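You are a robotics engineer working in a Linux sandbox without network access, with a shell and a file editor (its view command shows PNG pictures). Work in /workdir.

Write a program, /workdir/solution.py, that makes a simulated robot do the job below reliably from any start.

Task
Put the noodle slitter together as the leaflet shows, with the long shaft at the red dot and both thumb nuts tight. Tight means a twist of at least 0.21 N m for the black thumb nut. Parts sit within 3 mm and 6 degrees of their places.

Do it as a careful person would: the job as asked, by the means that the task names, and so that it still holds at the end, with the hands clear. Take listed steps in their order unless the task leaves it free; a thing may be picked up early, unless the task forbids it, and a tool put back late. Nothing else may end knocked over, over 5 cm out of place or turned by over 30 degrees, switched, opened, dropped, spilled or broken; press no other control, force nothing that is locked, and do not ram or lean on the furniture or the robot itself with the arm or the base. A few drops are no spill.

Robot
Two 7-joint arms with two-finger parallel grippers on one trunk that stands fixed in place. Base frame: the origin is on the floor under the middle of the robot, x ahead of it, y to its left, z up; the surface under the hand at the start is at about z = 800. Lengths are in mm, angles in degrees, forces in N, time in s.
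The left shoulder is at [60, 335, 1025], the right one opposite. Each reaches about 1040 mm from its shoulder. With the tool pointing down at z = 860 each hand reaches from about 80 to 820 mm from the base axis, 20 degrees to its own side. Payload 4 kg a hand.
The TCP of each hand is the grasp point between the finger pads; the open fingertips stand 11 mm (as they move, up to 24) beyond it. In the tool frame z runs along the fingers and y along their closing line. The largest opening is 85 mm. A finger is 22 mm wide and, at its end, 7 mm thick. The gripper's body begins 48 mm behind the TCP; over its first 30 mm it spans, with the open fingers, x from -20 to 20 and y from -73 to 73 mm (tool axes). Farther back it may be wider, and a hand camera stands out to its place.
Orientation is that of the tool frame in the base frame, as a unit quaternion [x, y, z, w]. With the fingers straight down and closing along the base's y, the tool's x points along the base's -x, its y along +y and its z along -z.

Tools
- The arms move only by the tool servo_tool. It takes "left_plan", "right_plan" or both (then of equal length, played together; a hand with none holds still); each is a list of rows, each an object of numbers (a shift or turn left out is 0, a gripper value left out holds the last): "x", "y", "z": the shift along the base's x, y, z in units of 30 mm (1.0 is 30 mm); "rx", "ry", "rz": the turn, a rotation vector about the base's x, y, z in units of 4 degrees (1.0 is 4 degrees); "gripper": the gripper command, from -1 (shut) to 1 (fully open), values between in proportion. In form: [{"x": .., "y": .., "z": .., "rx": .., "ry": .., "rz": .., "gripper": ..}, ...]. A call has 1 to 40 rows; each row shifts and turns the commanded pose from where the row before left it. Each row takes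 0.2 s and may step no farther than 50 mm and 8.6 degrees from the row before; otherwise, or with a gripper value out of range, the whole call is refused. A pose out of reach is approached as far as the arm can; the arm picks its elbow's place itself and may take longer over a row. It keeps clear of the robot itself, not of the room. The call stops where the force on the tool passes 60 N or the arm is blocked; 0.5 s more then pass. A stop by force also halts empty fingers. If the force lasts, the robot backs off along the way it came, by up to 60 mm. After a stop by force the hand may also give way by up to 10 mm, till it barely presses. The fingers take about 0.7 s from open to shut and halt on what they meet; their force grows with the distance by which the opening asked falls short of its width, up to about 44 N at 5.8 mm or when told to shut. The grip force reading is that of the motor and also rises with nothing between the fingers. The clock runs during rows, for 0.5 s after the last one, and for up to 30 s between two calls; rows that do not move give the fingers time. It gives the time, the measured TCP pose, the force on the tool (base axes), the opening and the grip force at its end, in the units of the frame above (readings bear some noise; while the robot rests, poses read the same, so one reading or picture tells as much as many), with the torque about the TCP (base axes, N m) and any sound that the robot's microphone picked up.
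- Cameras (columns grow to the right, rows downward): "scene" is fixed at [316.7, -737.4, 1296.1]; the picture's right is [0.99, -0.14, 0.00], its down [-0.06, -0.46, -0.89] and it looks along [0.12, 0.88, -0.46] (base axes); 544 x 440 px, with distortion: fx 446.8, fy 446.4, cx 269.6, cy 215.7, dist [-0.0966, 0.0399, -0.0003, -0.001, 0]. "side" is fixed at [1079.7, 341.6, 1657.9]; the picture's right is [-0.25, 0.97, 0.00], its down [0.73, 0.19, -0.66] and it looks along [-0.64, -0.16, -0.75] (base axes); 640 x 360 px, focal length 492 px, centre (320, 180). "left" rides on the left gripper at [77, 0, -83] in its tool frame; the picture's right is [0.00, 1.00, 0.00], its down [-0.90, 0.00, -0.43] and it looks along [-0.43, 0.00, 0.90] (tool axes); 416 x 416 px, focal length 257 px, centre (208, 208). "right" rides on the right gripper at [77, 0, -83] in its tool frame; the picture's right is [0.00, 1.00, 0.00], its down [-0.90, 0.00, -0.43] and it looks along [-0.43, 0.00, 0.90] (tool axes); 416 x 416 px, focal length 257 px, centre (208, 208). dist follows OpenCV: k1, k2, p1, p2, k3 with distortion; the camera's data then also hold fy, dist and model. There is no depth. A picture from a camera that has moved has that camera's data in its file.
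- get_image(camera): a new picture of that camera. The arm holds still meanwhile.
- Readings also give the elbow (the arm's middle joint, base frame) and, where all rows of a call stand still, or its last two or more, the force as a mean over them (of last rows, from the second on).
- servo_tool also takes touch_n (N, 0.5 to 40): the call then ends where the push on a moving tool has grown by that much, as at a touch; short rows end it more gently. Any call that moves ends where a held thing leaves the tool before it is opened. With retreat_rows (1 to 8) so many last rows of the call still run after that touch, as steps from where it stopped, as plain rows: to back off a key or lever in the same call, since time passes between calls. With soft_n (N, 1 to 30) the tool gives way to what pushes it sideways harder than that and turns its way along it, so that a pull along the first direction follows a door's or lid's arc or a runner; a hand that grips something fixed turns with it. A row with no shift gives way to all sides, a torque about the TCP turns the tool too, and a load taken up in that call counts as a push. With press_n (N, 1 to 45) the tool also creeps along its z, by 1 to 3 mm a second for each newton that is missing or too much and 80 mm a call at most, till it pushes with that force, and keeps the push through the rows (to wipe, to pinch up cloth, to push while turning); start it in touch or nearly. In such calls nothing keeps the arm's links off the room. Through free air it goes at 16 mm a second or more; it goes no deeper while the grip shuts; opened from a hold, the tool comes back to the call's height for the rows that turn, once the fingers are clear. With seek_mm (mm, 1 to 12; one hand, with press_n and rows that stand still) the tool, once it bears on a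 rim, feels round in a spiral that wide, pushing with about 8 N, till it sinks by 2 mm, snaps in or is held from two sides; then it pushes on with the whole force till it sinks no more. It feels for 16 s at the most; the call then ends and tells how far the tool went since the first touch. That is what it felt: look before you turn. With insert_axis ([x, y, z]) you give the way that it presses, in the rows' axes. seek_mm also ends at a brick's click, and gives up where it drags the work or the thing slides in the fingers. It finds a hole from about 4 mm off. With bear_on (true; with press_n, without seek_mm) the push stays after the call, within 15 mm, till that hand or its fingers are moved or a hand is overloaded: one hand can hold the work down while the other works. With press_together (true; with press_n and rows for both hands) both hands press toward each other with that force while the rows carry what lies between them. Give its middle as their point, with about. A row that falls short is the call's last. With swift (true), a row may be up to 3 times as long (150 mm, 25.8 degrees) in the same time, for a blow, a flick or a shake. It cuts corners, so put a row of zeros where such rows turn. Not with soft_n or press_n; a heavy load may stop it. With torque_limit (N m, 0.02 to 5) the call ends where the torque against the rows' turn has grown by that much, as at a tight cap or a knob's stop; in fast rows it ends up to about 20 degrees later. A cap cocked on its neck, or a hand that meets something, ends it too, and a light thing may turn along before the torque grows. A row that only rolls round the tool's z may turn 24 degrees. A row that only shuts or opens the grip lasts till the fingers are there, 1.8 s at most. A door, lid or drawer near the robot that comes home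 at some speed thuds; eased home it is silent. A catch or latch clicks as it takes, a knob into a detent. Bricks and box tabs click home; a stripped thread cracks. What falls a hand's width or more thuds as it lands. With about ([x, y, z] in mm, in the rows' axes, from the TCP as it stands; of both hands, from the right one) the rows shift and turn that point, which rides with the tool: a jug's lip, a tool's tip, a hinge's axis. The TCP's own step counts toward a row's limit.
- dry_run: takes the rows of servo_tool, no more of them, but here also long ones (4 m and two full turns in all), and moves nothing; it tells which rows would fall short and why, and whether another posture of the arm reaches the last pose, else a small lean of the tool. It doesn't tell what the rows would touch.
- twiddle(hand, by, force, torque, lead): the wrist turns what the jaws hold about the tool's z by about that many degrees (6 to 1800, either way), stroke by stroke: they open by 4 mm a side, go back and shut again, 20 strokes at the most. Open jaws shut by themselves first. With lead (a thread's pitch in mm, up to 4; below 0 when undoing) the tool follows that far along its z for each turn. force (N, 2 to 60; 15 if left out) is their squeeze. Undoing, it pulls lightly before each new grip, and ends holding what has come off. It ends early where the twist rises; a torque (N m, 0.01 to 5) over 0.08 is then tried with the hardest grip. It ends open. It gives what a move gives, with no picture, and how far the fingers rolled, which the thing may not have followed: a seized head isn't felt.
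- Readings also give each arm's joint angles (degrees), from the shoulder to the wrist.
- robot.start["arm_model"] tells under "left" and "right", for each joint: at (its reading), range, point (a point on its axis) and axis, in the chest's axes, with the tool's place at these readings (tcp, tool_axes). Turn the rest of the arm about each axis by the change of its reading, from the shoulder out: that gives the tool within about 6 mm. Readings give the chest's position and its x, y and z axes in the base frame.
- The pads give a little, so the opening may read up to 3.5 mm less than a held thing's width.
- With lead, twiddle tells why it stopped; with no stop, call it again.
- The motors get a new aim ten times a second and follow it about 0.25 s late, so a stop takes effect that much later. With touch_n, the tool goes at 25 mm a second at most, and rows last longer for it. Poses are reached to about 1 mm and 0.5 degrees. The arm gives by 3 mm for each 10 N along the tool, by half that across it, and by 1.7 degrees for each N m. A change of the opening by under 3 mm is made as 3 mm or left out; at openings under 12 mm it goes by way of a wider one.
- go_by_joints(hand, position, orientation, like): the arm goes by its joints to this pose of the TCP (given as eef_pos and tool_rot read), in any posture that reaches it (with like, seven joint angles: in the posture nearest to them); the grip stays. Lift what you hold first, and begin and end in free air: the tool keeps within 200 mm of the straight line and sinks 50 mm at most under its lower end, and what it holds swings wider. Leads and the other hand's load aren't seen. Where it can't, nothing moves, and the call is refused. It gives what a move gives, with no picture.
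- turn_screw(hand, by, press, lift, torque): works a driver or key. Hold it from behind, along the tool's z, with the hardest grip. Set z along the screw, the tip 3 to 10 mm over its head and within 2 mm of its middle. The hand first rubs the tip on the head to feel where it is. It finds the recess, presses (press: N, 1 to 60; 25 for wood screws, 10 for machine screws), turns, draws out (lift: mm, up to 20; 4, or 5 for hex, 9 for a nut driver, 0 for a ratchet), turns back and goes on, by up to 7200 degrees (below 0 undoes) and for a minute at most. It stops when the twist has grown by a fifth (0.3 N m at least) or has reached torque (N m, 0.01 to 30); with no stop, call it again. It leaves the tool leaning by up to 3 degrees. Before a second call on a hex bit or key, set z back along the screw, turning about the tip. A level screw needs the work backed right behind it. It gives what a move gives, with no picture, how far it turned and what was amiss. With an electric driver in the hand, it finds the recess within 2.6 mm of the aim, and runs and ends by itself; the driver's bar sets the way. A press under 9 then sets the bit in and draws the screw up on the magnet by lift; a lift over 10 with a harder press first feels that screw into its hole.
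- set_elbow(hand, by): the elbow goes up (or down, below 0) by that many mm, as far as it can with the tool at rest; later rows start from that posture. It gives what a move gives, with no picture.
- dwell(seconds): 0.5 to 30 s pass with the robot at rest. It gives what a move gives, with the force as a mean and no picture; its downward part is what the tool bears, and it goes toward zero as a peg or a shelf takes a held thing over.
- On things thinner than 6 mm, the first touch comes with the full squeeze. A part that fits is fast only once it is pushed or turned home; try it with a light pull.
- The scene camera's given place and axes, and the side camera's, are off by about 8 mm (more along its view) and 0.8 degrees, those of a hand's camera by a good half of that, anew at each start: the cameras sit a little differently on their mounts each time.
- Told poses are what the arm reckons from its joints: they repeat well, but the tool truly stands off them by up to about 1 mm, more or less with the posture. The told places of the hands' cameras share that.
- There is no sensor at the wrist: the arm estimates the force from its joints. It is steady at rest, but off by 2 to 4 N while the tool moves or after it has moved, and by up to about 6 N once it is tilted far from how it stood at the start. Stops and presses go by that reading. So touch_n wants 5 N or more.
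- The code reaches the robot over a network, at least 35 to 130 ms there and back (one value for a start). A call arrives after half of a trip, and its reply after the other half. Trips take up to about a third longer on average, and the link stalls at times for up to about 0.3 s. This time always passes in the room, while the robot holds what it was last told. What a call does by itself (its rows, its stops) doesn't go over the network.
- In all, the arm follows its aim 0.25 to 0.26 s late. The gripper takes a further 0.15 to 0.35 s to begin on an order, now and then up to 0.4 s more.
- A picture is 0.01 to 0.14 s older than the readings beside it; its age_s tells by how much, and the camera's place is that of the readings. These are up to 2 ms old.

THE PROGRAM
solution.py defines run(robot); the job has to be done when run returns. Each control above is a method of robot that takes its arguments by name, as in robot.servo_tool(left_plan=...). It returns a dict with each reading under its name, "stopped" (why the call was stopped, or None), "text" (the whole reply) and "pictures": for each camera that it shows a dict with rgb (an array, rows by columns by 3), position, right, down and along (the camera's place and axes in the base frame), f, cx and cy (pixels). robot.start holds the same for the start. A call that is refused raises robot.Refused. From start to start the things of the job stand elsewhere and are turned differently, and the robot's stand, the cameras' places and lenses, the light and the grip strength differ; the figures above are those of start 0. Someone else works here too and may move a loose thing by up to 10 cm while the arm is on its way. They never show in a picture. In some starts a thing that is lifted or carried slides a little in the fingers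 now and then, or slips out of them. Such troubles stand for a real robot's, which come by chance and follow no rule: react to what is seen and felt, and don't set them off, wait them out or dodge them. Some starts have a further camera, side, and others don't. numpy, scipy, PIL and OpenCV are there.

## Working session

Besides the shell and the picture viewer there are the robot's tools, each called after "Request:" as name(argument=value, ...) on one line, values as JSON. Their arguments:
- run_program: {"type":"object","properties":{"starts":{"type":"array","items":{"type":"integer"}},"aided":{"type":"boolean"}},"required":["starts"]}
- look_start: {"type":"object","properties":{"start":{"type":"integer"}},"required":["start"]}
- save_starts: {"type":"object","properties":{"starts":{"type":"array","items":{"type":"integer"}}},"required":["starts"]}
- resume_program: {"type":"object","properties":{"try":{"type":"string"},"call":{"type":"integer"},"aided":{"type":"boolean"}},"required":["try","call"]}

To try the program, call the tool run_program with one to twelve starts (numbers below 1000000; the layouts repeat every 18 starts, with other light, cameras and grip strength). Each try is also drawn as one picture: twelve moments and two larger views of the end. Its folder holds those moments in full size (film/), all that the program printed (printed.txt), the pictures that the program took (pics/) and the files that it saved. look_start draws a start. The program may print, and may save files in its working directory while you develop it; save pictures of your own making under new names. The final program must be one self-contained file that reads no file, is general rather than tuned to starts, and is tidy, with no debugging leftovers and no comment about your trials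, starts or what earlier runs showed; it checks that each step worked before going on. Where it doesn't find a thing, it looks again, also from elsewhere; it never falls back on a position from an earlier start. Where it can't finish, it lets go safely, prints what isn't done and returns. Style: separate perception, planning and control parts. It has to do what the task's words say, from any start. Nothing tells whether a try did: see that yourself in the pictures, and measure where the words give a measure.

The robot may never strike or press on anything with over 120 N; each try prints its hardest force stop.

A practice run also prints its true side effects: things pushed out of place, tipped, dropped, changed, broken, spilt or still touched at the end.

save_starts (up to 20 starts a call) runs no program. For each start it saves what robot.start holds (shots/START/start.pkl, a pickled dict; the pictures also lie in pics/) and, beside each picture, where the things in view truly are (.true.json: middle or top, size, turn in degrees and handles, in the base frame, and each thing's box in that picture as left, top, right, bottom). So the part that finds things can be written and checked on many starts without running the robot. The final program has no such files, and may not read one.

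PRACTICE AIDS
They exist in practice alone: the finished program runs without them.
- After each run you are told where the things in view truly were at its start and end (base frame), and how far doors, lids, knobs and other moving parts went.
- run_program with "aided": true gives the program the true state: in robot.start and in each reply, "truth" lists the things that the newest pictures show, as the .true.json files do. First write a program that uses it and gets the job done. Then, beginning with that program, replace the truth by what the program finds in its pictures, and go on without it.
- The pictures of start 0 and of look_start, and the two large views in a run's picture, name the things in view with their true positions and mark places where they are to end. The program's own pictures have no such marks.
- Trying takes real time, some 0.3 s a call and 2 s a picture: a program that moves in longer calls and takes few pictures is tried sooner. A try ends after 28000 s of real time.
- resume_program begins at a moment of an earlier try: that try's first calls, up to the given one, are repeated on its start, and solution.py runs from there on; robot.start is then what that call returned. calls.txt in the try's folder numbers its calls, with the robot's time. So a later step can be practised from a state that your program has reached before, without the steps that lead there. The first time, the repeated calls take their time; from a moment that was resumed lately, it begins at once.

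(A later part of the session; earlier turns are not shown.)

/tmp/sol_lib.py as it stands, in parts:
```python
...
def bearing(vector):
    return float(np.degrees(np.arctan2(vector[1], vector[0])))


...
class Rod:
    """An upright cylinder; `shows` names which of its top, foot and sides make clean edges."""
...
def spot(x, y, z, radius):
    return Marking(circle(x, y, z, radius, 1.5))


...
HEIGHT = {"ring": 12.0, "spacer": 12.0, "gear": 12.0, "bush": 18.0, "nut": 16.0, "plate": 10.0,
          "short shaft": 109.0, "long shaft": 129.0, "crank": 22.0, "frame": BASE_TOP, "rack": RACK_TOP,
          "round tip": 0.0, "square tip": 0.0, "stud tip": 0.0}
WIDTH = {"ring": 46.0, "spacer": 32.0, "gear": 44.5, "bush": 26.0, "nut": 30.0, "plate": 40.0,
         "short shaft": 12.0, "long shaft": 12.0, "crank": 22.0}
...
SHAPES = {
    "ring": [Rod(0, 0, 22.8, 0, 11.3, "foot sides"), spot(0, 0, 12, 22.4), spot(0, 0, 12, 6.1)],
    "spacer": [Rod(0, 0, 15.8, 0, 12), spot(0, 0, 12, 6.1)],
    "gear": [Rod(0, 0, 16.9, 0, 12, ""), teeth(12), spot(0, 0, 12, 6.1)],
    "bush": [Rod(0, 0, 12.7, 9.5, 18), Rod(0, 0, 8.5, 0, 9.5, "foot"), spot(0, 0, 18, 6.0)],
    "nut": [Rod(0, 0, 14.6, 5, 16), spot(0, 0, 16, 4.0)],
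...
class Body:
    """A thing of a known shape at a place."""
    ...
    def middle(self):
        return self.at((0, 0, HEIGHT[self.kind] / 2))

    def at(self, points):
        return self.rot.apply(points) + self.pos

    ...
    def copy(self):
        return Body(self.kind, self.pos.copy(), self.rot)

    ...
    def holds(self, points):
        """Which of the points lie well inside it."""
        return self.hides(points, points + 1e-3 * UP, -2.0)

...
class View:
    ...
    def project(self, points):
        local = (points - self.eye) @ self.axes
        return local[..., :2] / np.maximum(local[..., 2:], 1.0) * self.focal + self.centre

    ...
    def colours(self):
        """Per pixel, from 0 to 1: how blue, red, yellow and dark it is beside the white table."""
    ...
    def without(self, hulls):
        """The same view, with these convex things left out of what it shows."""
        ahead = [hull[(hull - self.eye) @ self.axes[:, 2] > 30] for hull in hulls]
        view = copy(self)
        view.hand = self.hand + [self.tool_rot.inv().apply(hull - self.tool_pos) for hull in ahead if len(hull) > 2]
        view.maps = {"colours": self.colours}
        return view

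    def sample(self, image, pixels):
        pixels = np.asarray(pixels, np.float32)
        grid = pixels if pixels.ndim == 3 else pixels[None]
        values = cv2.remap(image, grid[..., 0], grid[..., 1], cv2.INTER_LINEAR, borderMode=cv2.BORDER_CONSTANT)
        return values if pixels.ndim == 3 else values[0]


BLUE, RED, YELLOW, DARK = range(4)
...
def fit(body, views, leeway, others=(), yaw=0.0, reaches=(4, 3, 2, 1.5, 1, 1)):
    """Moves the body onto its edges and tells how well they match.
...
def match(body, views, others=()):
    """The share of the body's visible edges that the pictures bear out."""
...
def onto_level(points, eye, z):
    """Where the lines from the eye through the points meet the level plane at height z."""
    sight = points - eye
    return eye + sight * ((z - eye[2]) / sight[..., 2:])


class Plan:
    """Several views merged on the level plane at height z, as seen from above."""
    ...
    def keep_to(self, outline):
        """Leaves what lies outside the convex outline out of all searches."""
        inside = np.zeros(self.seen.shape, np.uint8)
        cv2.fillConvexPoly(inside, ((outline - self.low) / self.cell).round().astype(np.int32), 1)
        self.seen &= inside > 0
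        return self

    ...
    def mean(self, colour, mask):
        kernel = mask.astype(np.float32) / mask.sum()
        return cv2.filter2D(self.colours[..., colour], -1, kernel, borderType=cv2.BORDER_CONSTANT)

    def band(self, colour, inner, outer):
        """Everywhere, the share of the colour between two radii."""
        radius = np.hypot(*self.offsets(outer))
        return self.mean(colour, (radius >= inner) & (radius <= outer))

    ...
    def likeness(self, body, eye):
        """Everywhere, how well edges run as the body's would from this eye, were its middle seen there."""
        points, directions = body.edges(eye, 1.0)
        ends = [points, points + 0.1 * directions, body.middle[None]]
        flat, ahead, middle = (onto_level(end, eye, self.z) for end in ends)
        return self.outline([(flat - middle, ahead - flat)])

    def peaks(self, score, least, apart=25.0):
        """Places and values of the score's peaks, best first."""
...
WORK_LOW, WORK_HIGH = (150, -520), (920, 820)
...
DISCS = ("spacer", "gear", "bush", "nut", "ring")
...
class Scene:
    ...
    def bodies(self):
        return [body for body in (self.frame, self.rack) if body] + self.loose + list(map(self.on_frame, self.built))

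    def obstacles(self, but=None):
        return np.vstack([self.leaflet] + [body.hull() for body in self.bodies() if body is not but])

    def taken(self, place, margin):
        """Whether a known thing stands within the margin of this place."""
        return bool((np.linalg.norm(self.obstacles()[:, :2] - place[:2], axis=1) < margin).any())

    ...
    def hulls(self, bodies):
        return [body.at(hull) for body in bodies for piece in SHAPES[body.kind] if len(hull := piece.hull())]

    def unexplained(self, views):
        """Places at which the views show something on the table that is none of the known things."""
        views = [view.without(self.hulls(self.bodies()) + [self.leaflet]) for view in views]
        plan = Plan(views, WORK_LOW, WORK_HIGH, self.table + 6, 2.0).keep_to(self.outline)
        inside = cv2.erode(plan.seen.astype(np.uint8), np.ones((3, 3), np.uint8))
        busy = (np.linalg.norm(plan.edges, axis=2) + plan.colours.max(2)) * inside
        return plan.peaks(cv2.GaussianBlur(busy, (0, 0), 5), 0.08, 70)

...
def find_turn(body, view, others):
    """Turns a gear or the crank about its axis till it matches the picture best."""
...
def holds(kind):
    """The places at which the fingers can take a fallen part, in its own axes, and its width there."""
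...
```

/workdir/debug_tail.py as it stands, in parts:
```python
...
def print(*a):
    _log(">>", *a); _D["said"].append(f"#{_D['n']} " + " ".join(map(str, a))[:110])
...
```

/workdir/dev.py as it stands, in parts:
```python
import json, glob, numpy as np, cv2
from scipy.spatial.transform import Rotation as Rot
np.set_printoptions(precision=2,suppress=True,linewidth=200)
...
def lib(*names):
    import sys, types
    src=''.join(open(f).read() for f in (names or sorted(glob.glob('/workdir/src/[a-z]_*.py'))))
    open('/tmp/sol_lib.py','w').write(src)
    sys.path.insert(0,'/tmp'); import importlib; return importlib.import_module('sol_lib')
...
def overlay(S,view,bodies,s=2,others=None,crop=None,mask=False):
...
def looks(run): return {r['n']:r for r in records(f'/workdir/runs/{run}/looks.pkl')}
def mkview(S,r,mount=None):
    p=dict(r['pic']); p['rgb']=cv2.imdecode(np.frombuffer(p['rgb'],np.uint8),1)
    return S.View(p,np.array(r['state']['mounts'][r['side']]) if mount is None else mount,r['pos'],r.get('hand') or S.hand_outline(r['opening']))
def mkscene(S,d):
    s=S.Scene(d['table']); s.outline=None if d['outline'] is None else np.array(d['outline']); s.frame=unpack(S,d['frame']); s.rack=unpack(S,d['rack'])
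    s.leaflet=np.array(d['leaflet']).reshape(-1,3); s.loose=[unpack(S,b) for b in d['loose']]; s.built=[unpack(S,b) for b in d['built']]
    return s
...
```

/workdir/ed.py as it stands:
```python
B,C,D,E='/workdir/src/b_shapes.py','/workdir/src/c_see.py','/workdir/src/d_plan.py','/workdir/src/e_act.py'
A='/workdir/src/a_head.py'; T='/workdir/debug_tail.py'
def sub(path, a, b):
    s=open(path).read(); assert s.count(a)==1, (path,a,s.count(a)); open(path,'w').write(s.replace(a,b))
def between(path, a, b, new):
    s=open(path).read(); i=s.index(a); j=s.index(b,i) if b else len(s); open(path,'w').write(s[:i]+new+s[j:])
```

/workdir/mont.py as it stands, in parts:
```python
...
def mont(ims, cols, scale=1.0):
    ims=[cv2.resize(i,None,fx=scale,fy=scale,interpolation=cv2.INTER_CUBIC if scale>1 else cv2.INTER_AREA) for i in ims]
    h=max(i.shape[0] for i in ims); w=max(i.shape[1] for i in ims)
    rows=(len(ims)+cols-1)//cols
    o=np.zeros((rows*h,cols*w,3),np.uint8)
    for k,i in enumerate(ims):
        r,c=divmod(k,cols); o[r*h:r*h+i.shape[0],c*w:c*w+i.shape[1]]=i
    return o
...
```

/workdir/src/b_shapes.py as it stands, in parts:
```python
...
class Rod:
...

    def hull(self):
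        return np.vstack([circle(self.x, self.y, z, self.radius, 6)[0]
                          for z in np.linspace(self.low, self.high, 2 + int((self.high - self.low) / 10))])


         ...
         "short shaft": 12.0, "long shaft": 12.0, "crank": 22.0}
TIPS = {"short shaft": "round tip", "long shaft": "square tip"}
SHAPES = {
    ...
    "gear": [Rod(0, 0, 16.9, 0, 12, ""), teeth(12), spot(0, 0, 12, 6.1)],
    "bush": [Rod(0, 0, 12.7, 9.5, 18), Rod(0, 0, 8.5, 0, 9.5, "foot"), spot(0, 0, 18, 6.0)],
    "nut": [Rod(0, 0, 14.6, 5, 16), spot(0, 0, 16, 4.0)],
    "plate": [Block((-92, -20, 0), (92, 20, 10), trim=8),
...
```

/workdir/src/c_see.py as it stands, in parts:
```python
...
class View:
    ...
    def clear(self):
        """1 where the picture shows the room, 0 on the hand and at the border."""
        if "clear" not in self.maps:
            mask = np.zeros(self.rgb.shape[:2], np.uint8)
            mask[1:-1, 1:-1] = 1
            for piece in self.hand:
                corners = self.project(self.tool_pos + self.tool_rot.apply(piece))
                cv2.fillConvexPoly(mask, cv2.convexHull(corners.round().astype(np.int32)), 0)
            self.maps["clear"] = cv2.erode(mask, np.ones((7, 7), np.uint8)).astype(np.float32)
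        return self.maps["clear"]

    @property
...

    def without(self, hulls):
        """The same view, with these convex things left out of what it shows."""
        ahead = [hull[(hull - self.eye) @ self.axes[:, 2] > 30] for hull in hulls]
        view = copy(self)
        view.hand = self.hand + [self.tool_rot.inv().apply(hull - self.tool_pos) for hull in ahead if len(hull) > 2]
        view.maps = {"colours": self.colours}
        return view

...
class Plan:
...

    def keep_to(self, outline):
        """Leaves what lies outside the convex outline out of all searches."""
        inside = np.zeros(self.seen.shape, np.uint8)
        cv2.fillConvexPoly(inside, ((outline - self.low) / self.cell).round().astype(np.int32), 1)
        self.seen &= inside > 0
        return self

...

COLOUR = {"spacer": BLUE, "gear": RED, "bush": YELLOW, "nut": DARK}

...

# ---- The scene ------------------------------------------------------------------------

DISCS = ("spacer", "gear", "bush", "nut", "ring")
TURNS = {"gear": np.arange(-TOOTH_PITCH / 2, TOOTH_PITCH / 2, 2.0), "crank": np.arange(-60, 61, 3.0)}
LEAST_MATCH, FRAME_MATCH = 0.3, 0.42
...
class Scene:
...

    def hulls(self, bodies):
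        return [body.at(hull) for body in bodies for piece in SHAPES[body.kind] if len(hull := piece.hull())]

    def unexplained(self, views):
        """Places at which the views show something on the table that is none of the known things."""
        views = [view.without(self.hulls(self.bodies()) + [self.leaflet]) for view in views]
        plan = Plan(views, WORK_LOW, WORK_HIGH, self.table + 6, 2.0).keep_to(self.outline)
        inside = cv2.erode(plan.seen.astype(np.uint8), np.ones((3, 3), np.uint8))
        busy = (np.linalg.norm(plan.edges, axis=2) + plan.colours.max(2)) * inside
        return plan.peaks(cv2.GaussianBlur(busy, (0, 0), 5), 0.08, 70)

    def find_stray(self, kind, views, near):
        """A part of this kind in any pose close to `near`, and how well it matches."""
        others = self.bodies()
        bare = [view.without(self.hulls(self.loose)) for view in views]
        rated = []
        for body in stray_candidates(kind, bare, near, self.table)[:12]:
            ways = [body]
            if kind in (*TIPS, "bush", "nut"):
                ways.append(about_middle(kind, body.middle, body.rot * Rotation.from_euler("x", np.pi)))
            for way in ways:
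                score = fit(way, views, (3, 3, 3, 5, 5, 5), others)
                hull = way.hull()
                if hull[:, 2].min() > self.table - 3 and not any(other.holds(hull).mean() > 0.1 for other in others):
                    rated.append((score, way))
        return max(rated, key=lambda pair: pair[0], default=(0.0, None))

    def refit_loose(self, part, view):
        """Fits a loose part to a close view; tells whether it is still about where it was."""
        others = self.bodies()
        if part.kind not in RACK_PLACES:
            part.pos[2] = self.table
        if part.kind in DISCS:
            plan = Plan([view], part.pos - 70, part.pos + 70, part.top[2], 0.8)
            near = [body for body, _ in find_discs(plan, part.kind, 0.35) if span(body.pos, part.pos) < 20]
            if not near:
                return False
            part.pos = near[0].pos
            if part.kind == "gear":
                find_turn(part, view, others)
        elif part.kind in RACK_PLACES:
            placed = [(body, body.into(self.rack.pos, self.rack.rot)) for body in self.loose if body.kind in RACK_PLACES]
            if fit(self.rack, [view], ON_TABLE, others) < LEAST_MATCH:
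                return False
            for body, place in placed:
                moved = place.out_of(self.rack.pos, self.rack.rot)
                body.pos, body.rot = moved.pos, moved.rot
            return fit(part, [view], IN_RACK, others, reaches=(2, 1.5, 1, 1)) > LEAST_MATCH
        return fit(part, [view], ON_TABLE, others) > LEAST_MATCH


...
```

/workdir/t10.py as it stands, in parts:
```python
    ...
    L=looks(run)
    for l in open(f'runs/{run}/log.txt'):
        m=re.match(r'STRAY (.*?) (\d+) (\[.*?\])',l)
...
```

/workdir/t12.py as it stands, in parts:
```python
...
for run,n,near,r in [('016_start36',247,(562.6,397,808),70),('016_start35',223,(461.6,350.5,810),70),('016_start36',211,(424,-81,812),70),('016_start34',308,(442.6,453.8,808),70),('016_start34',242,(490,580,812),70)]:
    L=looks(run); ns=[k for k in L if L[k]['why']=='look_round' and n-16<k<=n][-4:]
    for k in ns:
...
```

View /workdir/v/a.png

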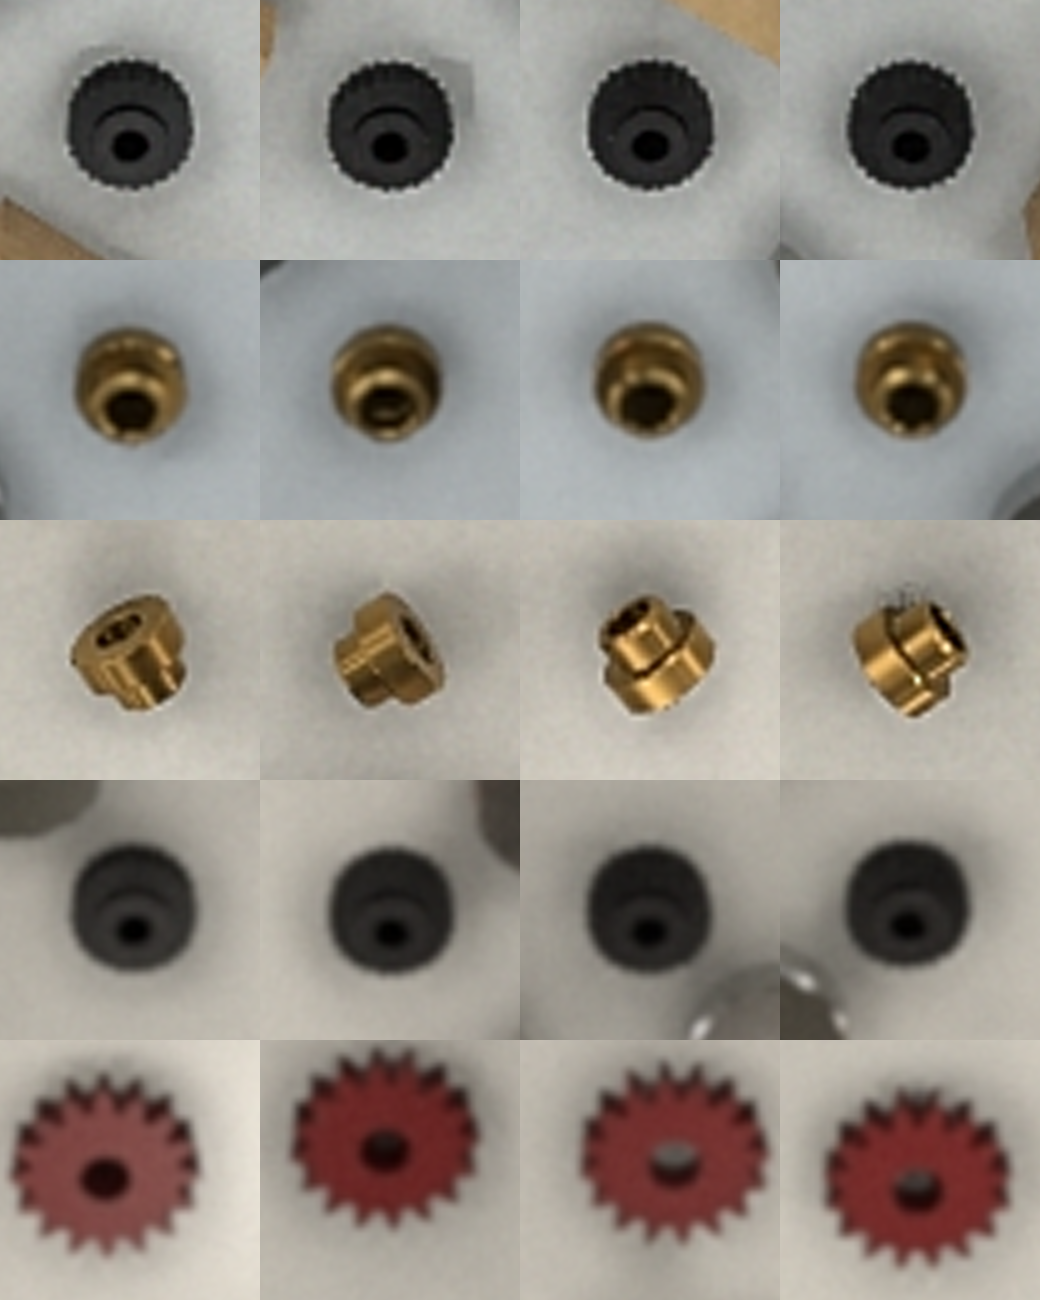

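View /workdir/v/b.png

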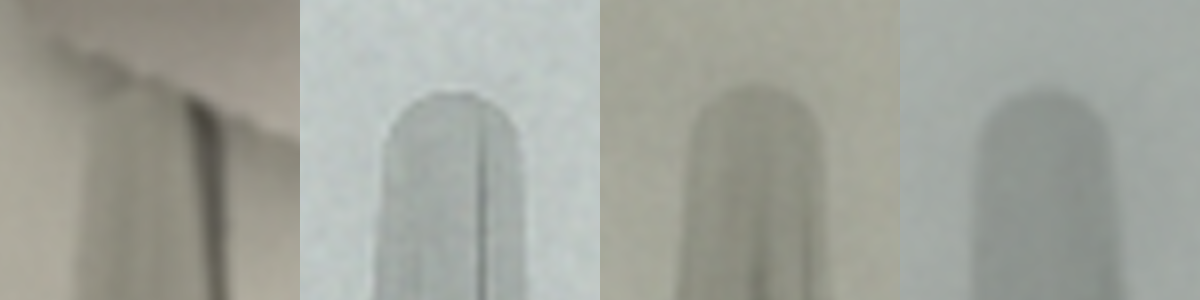

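```bash
cd /workdir && cat > e1.py <<'E'
from ed import *
sub(B,'''    def hull(self):
        return np.zeros((0, 3))
''','''    def hull(self):
        return np.vstack([points for points, _ in self.curves])[::4]
''')
sub(B,'''spot(0, 0, 18, 6.0)],
    "nut": [Rod(0, 0, 14.6, 5, 16), spot(0, 0, 16, 4.0)],''','''*[spot(0, 0, z, 6.0) for z in (0, 18)]],
    "nut": [Rod(0, 0, 14.6, 5, 16), Rod(0, 0, 8, 0, 5, "foot"), *[spot(0, 0, z, 4.0) for z in (0, 16)]],''')
sub(B,'''    def hull(self):
        return self.at(np.vstack([piece.hull() for piece in SHAPES[self.kind]]))
''','''    def pieces(self):
        """Points that span each of its convex pieces."""
        return [self.at(piece.hull()) for piece in SHAPES[self.kind]]

    def hull(self):
        return np.vstack(self.pieces())
''')
sub(C,'''            mask = np.zeros(self.rgb.shape[:2], np.uint8)
            mask[1:-1, 1:-1] = 1
            for piece in self.hand:
                corners = self.project(self.tool_pos + self.tool_rot.apply(piece))
                cv2.fillConvexPoly(mask, cv2.convexHull(corners.round().astype(np.int32)), 0)
            self.maps["clear"] = cv2.erode(mask, np.ones((7, 7), np.uint8)).astype(np.float32)
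        return self.maps["clear"]
''','''            hidden = self.shadow([self.tool_pos + self.tool_rot.apply(piece) for piece in self.hand])
            hidden[[0, -1]] = hidden[:, [0, -1]] = 1
            self.maps["clear"] = 1 - cv2.dilate(hidden, np.ones((7, 7), np.uint8))
        return self.maps["clear"]

    def shadow(self, pieces):
        """1 where the picture would show these convex pieces, 0 elsewhere."""
        mask = np.zeros(self.rgb.shape[:2], np.float32)
        for piece in pieces:
            cv2.fillConvexPoly(mask, cv2.convexHull(self.project(piece).round().astype(np.int32)), 1)
        return mask
''')
sub(C,'''    def without(self, hulls):
        """The same view, with these convex things left out of what it shows."""
        ahead = [hull[(hull - self.eye) @ self.axes[:, 2] > 30] for hull in hulls]
        view = copy(self)
        view.hand = self.hand + [self.tool_rot.inv().apply(hull - self.tool_pos) for hull in ahead if len(hull) > 2]
''','''    def without(self, pieces):
        """The same view, with these convex pieces left out of what it shows."""
        ahead = [piece[(piece - self.eye) @ self.axes[:, 2] > 30] for piece in pieces]
        view = copy(self)
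        view.hand = self.hand + [self.tool_rot.inv().apply(piece - self.tool_pos) for piece in ahead if len(piece) > 2]
''')
between(C,'COLOUR = {"spacer"','# ---- The scene','''COLOURS = {"spacer": [BLUE], "gear": [RED], "bush": [YELLOW, DARK], "nut": [DARK]}
RESTING_TILTS = {"ring": (0, 90), "spacer": (0, 90), "gear": (0, 90), "bush": (0, 66, 90, 180), "nut": (0, 37, 90, 180),
                 "plate": (0,), "short shaft": (0, 90), "long shaft": (0, 90), "crank": (11, 151)}
LEANING_TILTS = {"ring": range(0, 91, 15), "spacer": range(0, 91, 15), "gear": range(0, 91, 15),
                 "bush": range(0, 181, 22), "nut": range(0, 181, 22), "plate": (0, 8, 16), "crank": (0, 25),
                 "short shaft": (30, 50, 65, 75, 83, 90), "long shaft": (30, 50, 65, 75, 83, 90)}


def fallen_turns(kind, tilts):
    """Attitudes with these tilts toward all sides, close enough together for a search."""
    step = 15 if kind in DISCS else 5
    counts = [max(1, round(360 * np.sin(np.radians(tilt)) / step)) if kind in (*DISCS, *TIPS) else 360 // step
              for tilt in tilts]
    angles = [(0, tilt, yaw) for tilt, count in zip(tilts, counts) for yaw in np.arange(count) * 360 / count]
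    if kind == "crank":
        angles += [(roll, 0, yaw) for roll in (90, -90) for yaw in range(0, 360, step)]
    return Rotation.from_euler("xyz", angles, degrees=True)


def about_middle(kind, middle, rot):
    return Body(kind, middle - rot.apply((0, 0, HEIGHT[kind] / 2)), rot)


def reversed_end(body):
    return about_middle(body.kind, body.middle, body.rot * Rotation.from_euler("x", np.pi))


def stray_candidates(kind, turns, heights, views, near, table):
    """For each attitude the place near this one at which the part fits all views best; the best ones first."""
    radius, steps = 55 + HEIGHT[kind] / 4, np.arange(-1, 1, 0.025)
    plans = [Plan([view], near - radius - 90, near + radius + 90, table + 12, 1.25) for view in views]
    for plan in plans:
        plan.edges = cv2.GaussianBlur(plan.edges, (0, 0), 1.0)
    tints = [0.4 * sum(plan.band(colour, 0, WIDTH[kind] / 2) for colour in COLOURS.get(kind, [])[:1]) for plan in plans]
    shifts = np.stack(np.meshgrid(radius * steps, radius * steps, heights), -1).reshape(len(steps), -1, 3)
    found = []
    for rot in turns:
        body = about_middle(kind, np.r_[near[:2], 0], rot)
        body.pos[2] += table - body.hull()[:, 2].min()
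        middles, score = body.middle + shifts, -0.001 * shifts[..., 2]
        for view, plan, tint in zip(views, plans, tints):
            cells = (onto_level(middles, view.eye, plan.z)[..., :2] - plan.low) / plan.cell
            score = score + view.sample(plan.likeness(body, view.eye) + tint, cells) / len(views)
        best = np.unravel_index(score.argmax(), score.shape)
        found.append((score[best], about_middle(kind, middles[best], rot)))
    return [body for _, body in sorted(found, key=lambda pair: -pair[0])]


def colour_match(body, views):
    """How well the body's outline agrees with the patch of its colour, from 0 to 1."""
    both = either = 1e-6
    for view in views:
        shadow, patch = view.shadow(body.pieces()), view.colours[..., COLOURS[body.kind]].sum(2).clip(0, 1)
        window = cv2.dilate(shadow, np.ones((15, 15), np.uint8)) * view.clear
        both += (np.minimum(shadow, patch) * window).sum()
        either += (np.maximum(shadow, patch) * window).sum()
    return float(both / either)


''')
sub(C,'''DISCS = ("spacer", "gear", "bush", "nut", "ring")
''','')
sub(B,'''TIPS = {''','''DISCS = ("spacer", "gear", "bush", "nut", "ring")
TIPS = {''')
between(C,'    def hulls(self, bodies):','    def refit_loose','''    def unexplained(self, views):
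        """Places at which the views show something on the table that is none of the known things."""
        known = [piece for body in self.bodies() for piece in body.pieces()] + [self.leaflet]
        plan = Plan([view.without(known) for view in views], WORK_LOW, WORK_HIGH, self.table + 6, 2.0)
        inside = cv2.erode(plan.keep_to(self.outline, 16).seen.astype(np.uint8), np.ones((3, 3), np.uint8))
        busy = (np.linalg.norm(plan.edges, axis=2) + plan.colours.max(2)) * inside
        return plan.peaks(cv2.GaussianBlur(busy, (0, 0), 5), 0.08, 70)

    def find_stray(self, kind, views, near):
        """How well a part of this kind matches close to `near`, lying on the table or on other things, and that part."""
        others = self.bodies()
        bare = [view.without([piece for body in self.loose for piece in body.pieces()]) for view in views]
        searches = [(RESTING_TILTS[kind], [0.0], (3, 3, 0, 0, 0, 5), 0.08)]
        if self.taken(near, 60 + HEIGHT[kind] / 2):
            searches.append((LEANING_TILTS[kind], np.arange(0, 30, 3.0), (3, 3, 3, 5, 5, 5), 0.0))
        rated = [(0.0, None)]
        for tilts, heights, leeway, bonus in searches:
            found = stray_candidates(kind, fallen_turns(kind, tilts), heights, bare, near, self.table)
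            kinds_of_rest = list({round(body.tilt): body for body in reversed(found)}.values())
            for body in dict.fromkeys(found[:8] + kinds_of_rest):
                for way in [body] + [reversed_end(body)] * (kind in TIPS and body.tilt > 1):
                    if kind == "gear":
                        find_turn(way, views[0], others)
                    score = fit(way, views, leeway, others)
                    if kind in COLOURS:
                        score = (score + colour_match(way, bare)) / 2
                    if self.has_room(way) and (bonus or self.props(way)):
                        rated.append((score + bonus, way))
        self.rated = rated
        return max(rated, key=lambda pair: pair[0])

    def has_room(self, part):
        """Whether the part keeps out of the table and of the known things."""
        hull = part.hull()
        return hull[:, 2].min() > self.table - 3 and not any(other.holds(hull).mean() > 0.1 for other in self.bodies())

    def props(self, part):
        """Whether a known thing is close enough to the part to hold it up."""
        return KDTree(self.obstacles()).query(part.hull())[0].min() < 8

''')
sub(C,'''    def keep_to(self, outline):
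        """Leaves what lies outside the convex outline out of all searches."""
        inside = np.zeros(self.seen.shape, np.uint8)
        cv2.fillConvexPoly(inside, ((outline - self.low) / self.cell).round().astype(np.int32), 1)
''','''    def keep_to(self, outline, margin=0.0):
        """Leaves what lies outside the convex outline, or within the margin of it, out of all searches."""
        inside, corners = np.zeros(self.seen.shape, np.uint8), ((outline - self.low) / self.cell).round().astype(np.int32)
        cv2.fillConvexPoly(inside, corners, 1)
        cv2.polylines(inside, [corners], True, 0, 1 + int(2 * margin / self.cell))
''')
sub(A,'from scipy.spatial.transform','from scipy.spatial import KDTree\nfrom scipy.spatial.transform')
E
python3 e1.py && cat > t13.py <<'E'
"""offline stray search on recorded drops"""
from dev import *
import sys,re
S=lib(); ims=[]
for run in [a for a in sys.argv[1:] if 'start' in a]:
    L=looks(run)
    for l in open(f'runs/{run}/log.txt'):
        m=re.match(r'STRAY (.*?) (\d+) (\[.*?\])(.*)',l)
        if m and (not [a for a in sys.argv[1:] if 'start' not in a] or any(a in m[1] for a in sys.argv[1:])):
            n=int(m[2]); near=np.array(eval(m[3])); ns=[k for k in L if L[k]['why']=='look_round' and n-16<k<=n][-4:]
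            V=[mkview(S,L[k]) for k in ns]; sc=mkscene(S,L[ns[0]]['state']); t=time.time()
            s,b=sc.find_stray(m[1],V,near)
            alt={}
            for q,w in sc.rated[1:]:
                k=int(round(w.tilt/10)*10); alt[k]=max(alt.get(k,0),round(q,2))
            print(run[-2:],m[1],n,round(s,2),b and (b.middle.round(1),round(b.tilt),round(S.bearing(b.rot.apply(S.UP)))),sorted(alt.items(),key=lambda p:-p[1])[:4],f'{time.time()-t:.0f}s',(re.findall('TRUE.*',m[4]) or [''])[0],flush=True)
            im=overlay(S,V[1],[b] if b else [],s=2,others=[],crop=(b.middle if b else near,105)); cv2.putText(im,f'{run[-2:]} {m[1]} {s:.2f}',(2,12),0,.45,(0,0,255)); ims.append(im)
cv2.imwrite('v/a.png',mont(ims,8))
E
timeout 560 python3 t13.py 016_start34 016_start35 016_start36
```

```text
34 short shaft 74 0.4 (array([495.7, 257. , 805.4]), 90, 92) [(90, 0.4), (80, 0.35), (100, 0.32), (150, 0.13)] 18s TRUE [498.0, 261.0, 814.0] foot 797.0 yaw -17.0 tilt 99')
34 crank 139 0.52 (array([385.9, 437. , 812.4]), 11, 137) [(10, 0.52), (150, 0.27), (90, 0.25)] 20s 
34 ring 170 0.78 (array([469.6, -91.5, 805.5]), 0, 0) [(0, 0.78), (90, 0.29)] 1s TRUE [470.0, -91.0, 806.0] foot 800.0 yaw 67.0 tilt 0')
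34 spacer 208 0.79 (array([344.2, 187.6, 805.5]), 0, 0) [(0, 0.79), (90, 0.52)] 6s 
34 gear 242 0.7 (array([496.5, 581.2, 805.5]), 0, 0) [(0, 0.7), (90, 0.42)] 2s 
34 bush 274 0.33 (array([192.6,  -2.1, 812.2]), 90, -180) [(90, 0.33), (70, 0.31), (180, 0.26), (0, 0.23)] 2s 
34 nut 308 0.76 (array([441.9, 454. , 807.5]), 180, 0) [(180, 0.76), (0, 0.74), (40, 0.62), (90, 0.53)] 8s 
34 plate 340 0.54 (array([319.6, 109.7, 804.5]), 0, 0) [(0, 0.54)] 3s 
35 short shaft 76 0.32 (array([252.3, 340.8, 805.7]), 90, -90) [(90, 0.32), (0, 0.16)] 17s TRUE [91.0, 276.0, 6.0] foot -2.0 yaw 132.0 tilt 90')
35 long shaft 110 0.54 (array([691.6, 508.3, 805.7]), 90, -64) [(90, 0.54), (80, 0.39), (100, 0.36), (0, 0.19)] 19s TRUE [688.0, 504.0, 806.0] foot 798.0 yaw -148.0 tilt 90')
35 spacer 159 0.9 (array([451.5, 274.8, 805.8]), 0, 0) [(0, 0.9), (90, 0.54), (70, 0.49)] 6s 
35 gear 189 0.84 (array([656.2, 176.6, 805.8]), 0, 0) [(0, 0.84), (90, 0.47)] 2s 
35 bush 223 0.8 (array([461.7, 350.9, 808.8]), 180, 0) [(180, 0.8), (0, 0.66), (70, 0.66), (90, 0.61)] 9s 
35 nut 255 0.29 (array([516. , 227.7, 832.4]), 50, -100) [(50, 0.29), (60, 0.27), (90, 0.27), (130, 0.27)] 9s 
35 plate 302 0.41 (array([409.3, -38.8, 804.8]), 0, 0) [(0, 0.41)] 3s 
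36 short shaft 74 0.57 (array([451.2, 102.8, 805.7]), 90, -15) [(90, 0.57), (80, 0.44), (100, 0.43), (130, 0.32)] 23s TRUE [451.0, 108.0, 806.0] foot 799.0 yaw 75.0 tilt 90')
36 long shaft 108 0.54 (array([405.8, 309.5, 805.7]), 90, -138) [(90, 0.54), (30, 0.3), (150, 0.3), (0, 0.17)] 25s TRUE [402.0, 313.0, 806.0] foot 798.0 yaw 136.0 tilt 90')
36 crank 138 0.74 (array([367. , -11.9, 810.8]), 90, -171) [(90, 0.74), (10, 0.38), (150, 0.33), (0, 0.26)] 23s 
36 ring 172 0.92 (array([572.9, 325.8, 805.8]), 0, 0) [(0, 0.92), (90, 0.32)] 2s TRUE [573.0, 325.0, 806.0] foot 800.0 yaw 95.0 tilt 0')
36 bush 211 0.85 (array([423.3, -79.2, 812.5]), 90, -67) [(90, 0.85), (0, 0.71), (70, 0.69), (180, 0.58)] 10s 
36 nut 247 0.92 (array([562.6, 397. , 807.8]), 180, 0) [(180, 0.92), (0, 0.74), (40, 0.61), (90, 0.56)] 9s 
36 plate 279 0.87 (array([474.3,  16.7, 804.8]), 0, 0) [(0, 0.87), (10, 0.3)] 15s TRUE [474.0, 16.0, 805.0] foot 800.0 yaw 100.0 tilt 0')
```

View /workdir/v/a.png

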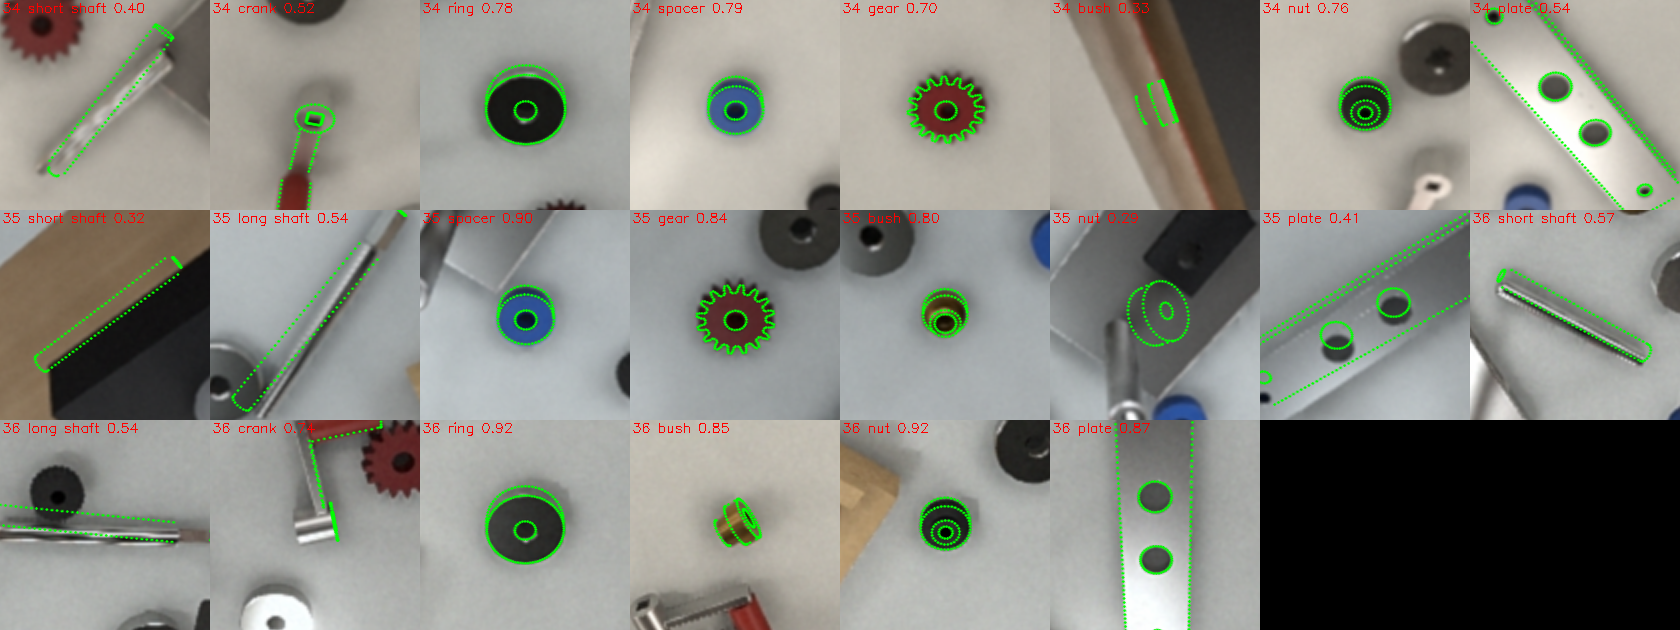

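```bash
cd /workdir && grep -n "untwist\|refused" runs/016_start34/log.txt runs/015_*/log.txt | cut -c1-200 | head -50; grep -n "go_by_joints" runs/016_start34/calls.txt | cut -c1-300; sed -n 80,92p runs/016_start34/calls.txt | cut -c1-200; cat src/arm0.py | head -60
```

```text
runs/016_start34/log.txt:14:  #68 untwist left load=None [143. -50.  82. 101.  50.  89.  72.] -> [16. 11.  3. 76. -0. 92.  1.]
runs/016_start34/log.txt:25:trouble long shaft the robot refused: it found no way there; nothing moved
runs/016_start34/log.txt:27:  #103 untwist right load=None [ -83.  -16. -130.   75.  -12.   94.   16.] -> [-29.  12.   0.  75.   0.  92.   0.]
runs/016_start34/log.txt:28:  #107 untwist left load=None [147. -46. 128.  80.  36.  72. -99.] -> [-3. 12.  2. 76. -0. 92.  1.]
runs/016_start34/log.txt:37:  #135 untwist left load=None [124. -24. 118. 102.  22.  68.  18.] -> [-20.  12.   3.  76.  -1.  92.   2.]
runs/016_start34/log.txt:48:  #172 untwist right load=None [ -7.  45. -84.  92.  45.  84.  81.] -> [-28.  12.   1.  75.   0.  93.   1.]
runs/016_start34/log.txt:55:  #192 untwist left load=None [175. -46.  94.  72.  69.  90. -67.] -> [31. 11. -1. 77.  0. 92.  1.]
runs/016_start34/log.txt:57:  #204 untwist left load=None [157. -27. 103. 105.  28.  70.   9.] -> [20. 12.  1. 76. -0. 92.  1.]
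runs/016_start34/log.txt:65:  #224 untwist left load=None [106. -41.  96.  78.  42.  71.  -4.] -> [ 7. 12.  2. 76. -0. 92.  1.]
runs/016_start34/log.txt:67:  #236 untwist left load=None [112. -53.  88.  89.  53.  92.  79.] -> [-24.  12.   2.  76.  -0.  92.   1.]
runs/016_start34/log.txt:75:  #256 untwist left load=None [-136.   30. -113.  106.   19.   63.   21.] -> [-24.  12.   0.  76.  -0.  92.   1.]
runs/016_start34/log.txt:78:  #276 untwist left load=None [117.  36.  94. 106. -37.  79. -78.] -> [47. 11.  2. 77. -0. 92.  1.]
runs/016_start34/log.txt:86:  #304 untwist left load=None [124. -40. 106.  91.  39.  80.   6.] -> [-22.  12.   3.  76.  -0.  92.   1.]
runs/016_start34/log.txt:95:  #336 untwist left load=None [176. -40.  95.  99.  41.  80.  -1.] -> [34. 12.  1. 76. -0. 92.  1.]
runs/015_start26/log.txt:33:  #80 untwist right load=None [-37.  25. -66.  86.  36.  63. -33.] -> [-29.  12.  -0.  76.   0.  92.   1.]
runs/015_start26/log.txt:37:  #97 untwist left load=None [ 61.  43.  63.  75. -38.  84. -36.] -> [26. 12.  0. 76. -0. 92.  1.]
runs/015_start26/log.txt:44:  #114 untwist right load=None [-15.  31. -72.  95.  30.  77.  48.] -> [-30.  12.  -2.  75.   0.  92.   0.]
runs/015_start26/log.txt:45:  #131 untwist left load=None [  66.   19.   61.  102.  -17.   69. -110.] -> [20. 12.  1. 76.  0. 92.  1.]
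runs/015_start26/log.txt:55:  #158 untwist right load=None [-15.  31. -72.  95.  30.  77.  48.] -> [-29.  12.   1.  75.  -0.  93.   1.]
runs/015_start26/log.txt:56:  #175 untwist left load=None [ 75.  28.  81. 102. -28.  75. -97.] -> [20. 12.  0. 76.  0. 92.  1.]
runs/015_start26/log.txt:66:  #202 untwist right load=None [-15.  31. -73.  95.  30.  76.  47.] -> [-30.  12.  -1.  75.   0.  92.   1.]
runs/015_start26/log.txt:67:  #219 untwist left load=None [ 75.  28.  80. 102. -28.  75. -98.] -> [20. 12.  1. 76. -0. 93.  1.]
runs/015_start27/log.txt:1:  #15 untwist right load=None [-10.  25. -60.  95.  23.  74.  55.] -> [-31.  12.  -2.  75.   0.  93.   0.]
runs/015_start27/log.txt:252:  #351 untwist left load=None [144. -25. 106. 107.  26.  68.  44.] -> [18. 11.  1. 76. -0. 92.  1.]
runs/015_start27/log.txt:319:  #432 untwist left load=None [-37.  23. -61. 103.  22.  67.  84.] -> [ 7. 12. -2. 76.  0. 92.  1.]
runs/015_start27/log.txt:355:  #481 untwist left load=None [-32.  26. -70.  96.  25.  76. 152.] -> [15. 12. -3. 76.  1. 93.  0.]
runs/015_start28/log.txt:80:  #135 untwist right load=None [-35.  23. -62.  86.  33.  62. -31.] -> [-30.  12.  -1.  76.   0.  92.   1.]
runs/015_start28/log.txt:84:  #152 untwist left load=None [151. -50.  88.  96.  50.  88.  25.] -> [19. 11.  1. 76. -0. 92.  1.]
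runs/015_start28/log.txt:328:  #447 untwist left load=None [-132.  -42.  -77.  141.  -76.   58.   89.] -> [-14.  12.  -0.  76.   0.  92.   0.]
runs/015_start28/log.txt:336:  #473 untwist left load=None [137. -34. 104.  99.  34.  74.  52.] -> [ 7. 12.  0. 76.  0. 92.  1.]
runs/015_start29/log.txt:165:  #219 untwist right load=None [-35.  23. -62.  86.  33.  61. -31.] -> [-29.  12.   0.  76.   0.  92.   1.]
runs/015_start29/log.txt:169:  #236 untwist left load=None [166. -56.  92.  79.  56.  94.  21.] -> [22. 11.  0. 76.  0. 92.  1.]
runs/015_start29/log.txt:199:  #287 untwist left load=None [168. -48. 107.  79.  45.  86.  28.] -> [23. 11.  2. 77. -0. 92.  1.]
runs/015_start29/log.txt:335:  #463 untwist left load=None [ -0.  51. -66.  67.  45.  88.  30.] -> [28. 12. -1. 76.  0. 92.  1.]
runs/015_start30/log.txt:46:  #95 untwist right load=None [-35.  23. -62.  86.  33.  62. -31.] -> [-29.  12.   1.  76.  -0.  92.   1.]
runs/015_start30/log.txt:266:  #384 untwist right load=None [-16.  34. -77.  95.  34.  78.  44.] -> [-28.  12.   0.  76.   0.  92.   1.]
runs/015_start30/log.txt:267:  #393 untwist left load=None [ 52.  19.  62.  89. -22.  58.  13.] -> [31. 12.  0. 76. -0. 92.  1.]
runs/015_start30/log.txt:289:  #445 untwist right load=None [-15.  31. -73.  95.  31.  77.  47.] -> [-29.  12.   0.  76.   0.  92.   1.]
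runs/015_start30/log.txt:314:  #511 untwist right load=None [-15.  32. -73.  95.  31.  77.  48.] -> [-29.  12.   1.  76.  -0.  92.   1.]
runs/015_start30/log.txt:315:>> Trouble with the gear: the robot refused: it found no way there; nothing moved
runs/015_start30/log.txt:322:  #536 untwist left load=None [150. -54. 100. 113.  58.  69. -54.] -> [-34.  12.   2.  76.  -0.  92.   1.]
runs/015_start31/log.txt:78:  #131 untwist right load=None [-36.  24. -64.  86.  34.  62. -32.] -> [-29.  12.  -0.  76.  -0.  92.   1.]
runs/015_start31/log.txt:82:  #148 untwist left load=None [145. -50.  80. 105.  49.  88.  25.] -> [19. 12.  1. 76.  0. 92.  1.]
runs/015_start31/log.txt:128:  #208 untwist left load=None [134. -31.  92. 101.  31.  79.  51.] -> [16. 12.  3. 76. -0. 92.  1.]
runs/015_start31/log.txt:137:  #219 untwist right load=None [-36.  23. -63.  86.  33.  61. -31.] -> [31. 11. -1. 76.  0. 92.  1.]
runs/015_start31/log.txt:147:  #280 untwist left load=None [  66.   19.   62.  102.  -18.   69. -110.] -> [22. 12.  3. 76. -1. 93.  1.]
runs/015_start31/log.txt:271:  #428 untwist left load=None [-23.  33. -63. 103.  32.  65.  47.] -> [19. 11. -1. 76.  0. 92.  1.]
runs/015_start33/log.txt:64:  #117 untwist right load=None [-128.  -26. -106.   86.  -34.   64.   24.] -> [-29.  12.  -0.  75.   0.  92.   1.]
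runs/015_start33/log.txt:144:  #215 untwist left load=None [22.  1. 60. 92. -1. 87. 38.] -> [49. 11.  4. 77. -1. 92.  2.]
runs/015_start33/log.txt:197:  #293 untwist left load=None [33.  2. 72. 92. -2. 87. 39.] -> [50. 11. -0. 76.  0. 92.  1.]
1:1 8.0 s go_by_joints
2:2 16.4 s go_by_joints
68:68 206.6 s go_by_joints
103:103 312.7 s go_by_joints
107:107 332.1 s go_by_joints
135:135 397.6 s go_by_joints
172:172 501.9 s go_by_joints
192:192 549.3 s go_by_joints
204:204 580.4 s go_by_joints
224:224 640.1 s go_by_joints
236:236 670.2 s go_by_joints
256:256 732.7 s go_by_joints
276:276 790.7 s go_by_joints
304:304 852.6 s go_by_joints
336:336 946.3 s go_by_joints
80 257.8 s servo_tool
81 263.4 s servo_tool
82 265.3 s servo_tool
83 267.9 s dwell
84 269.3 s servo_tool
85 274.3 s servo_tool
86 274.4 s get_image
87 277.1 s servo_tool
88 277.2 s get_image
89 280.1 s servo_tool
90 280.2 s get_image
91 283.1 s servo_tool
92 283.2 s get_image
import numpy as np, cv2
from scipy.spatial.transform import Rotation
DOWN = Rotation.from_quat([0, 1, 0, 0])
SHOULDER = {"left": np.array([60.0, 335.0, 1025.0]), "right": np.array([60.0, -335.0, 1025.0])}
def wrap(angle, period=360.0):
    return (angle + period / 2) % period - period / 2
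def bearing(v):
    return float(np.degrees(np.arctan2(v[1], v[0])))
def attitude(yaw, lean=0.0):
    return Rotation.from_euler("ZY", [yaw, -lean], degrees=True) * DOWN
class Arm:
    def __init__(self, robot, side):
        self.robot, self.side = robot, side
        self.note(robot.start); self.sync()
    def note(self, reply):
        self.reply = reply
        self.pos = np.array(reply[self.side + "_eef_pos"], float)
        self.rot = Rotation.from_quat(reply[self.side + "_tool_rot"])
        self.width = reply[self.side + "_gripper_width"]
        self.force = np.array(reply[self.side + "_ft_force"], float)
        self.joints = reply[self.side + "_joint angles"]
        return reply
    def sync(self):
        self.aim, self.aim_rot = self.pos.copy(), self.rot
        yaw, pitch, _ = (self.rot * DOWN.inv()).as_euler("ZYX", degrees=True)
        az=bearing(self.pos - SHOULDER[self.side])
        self.yaw, self.lean = az + (yaw - az) % 360, -pitch
    def home(self, pos, yaw=180, lean=0):
        self.note(self.robot.go_by_joints(hand=self.side, position=list(map(float,pos)), orientation=list(attitude(yaw,lean).as_quat()), like=[-10, 10, 0, 85, 0, 85, 0]))
        self.sync()
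    def go(self, pos, yaw=None, lean=None, grip=None, step=45.0, rest=0, **options):
        pos=np.array(pos,float)
        az=bearing(pos - SHOULDER[self.side])
        yaw = self.yaw if yaw is None else az + (yaw - az) % 360
        lean = self.lean if lean is None else lean
        turn = np.hypot(yaw - self.yaw, lean - self.lean)
        n = int(max(1, np.ceil(np.linalg.norm(pos - self.aim) / step), np.ceil(turn / 7.5)))
        rows, last = [], self.aim_rot
        for t in np.arange(1, n + 1) / n:
            rot = attitude(self.yaw + t * (yaw - self.yaw), self.lean + t * (lean - self.lean))
            values = np.r_[(pos - self.aim) / n / 30, (rot * last.inv()).as_rotvec(degrees=True) / 4]
            rows.append(dict(zip(("x", "y", "z", "rx", "ry", "rz"), map(float, values))))
            last = rot
        if grip is not None: rows[0]["gripper"] = grip
        rows += [{}] * rest
        for k in range(0, len(rows), 40):
            reply = self.note(self.robot.servo_tool(**{self.side + "_plan": rows[k:k + 40]}, **options))
            if reply["stopped"]:
                self.sync(); return reply
        self.aim, self.aim_rot, self.yaw, self.lean = pos, last, yaw, lean
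        return reply
    def picture(self):
        return self.robot.get_image(camera=self.side)["pictures"][self.side]
```

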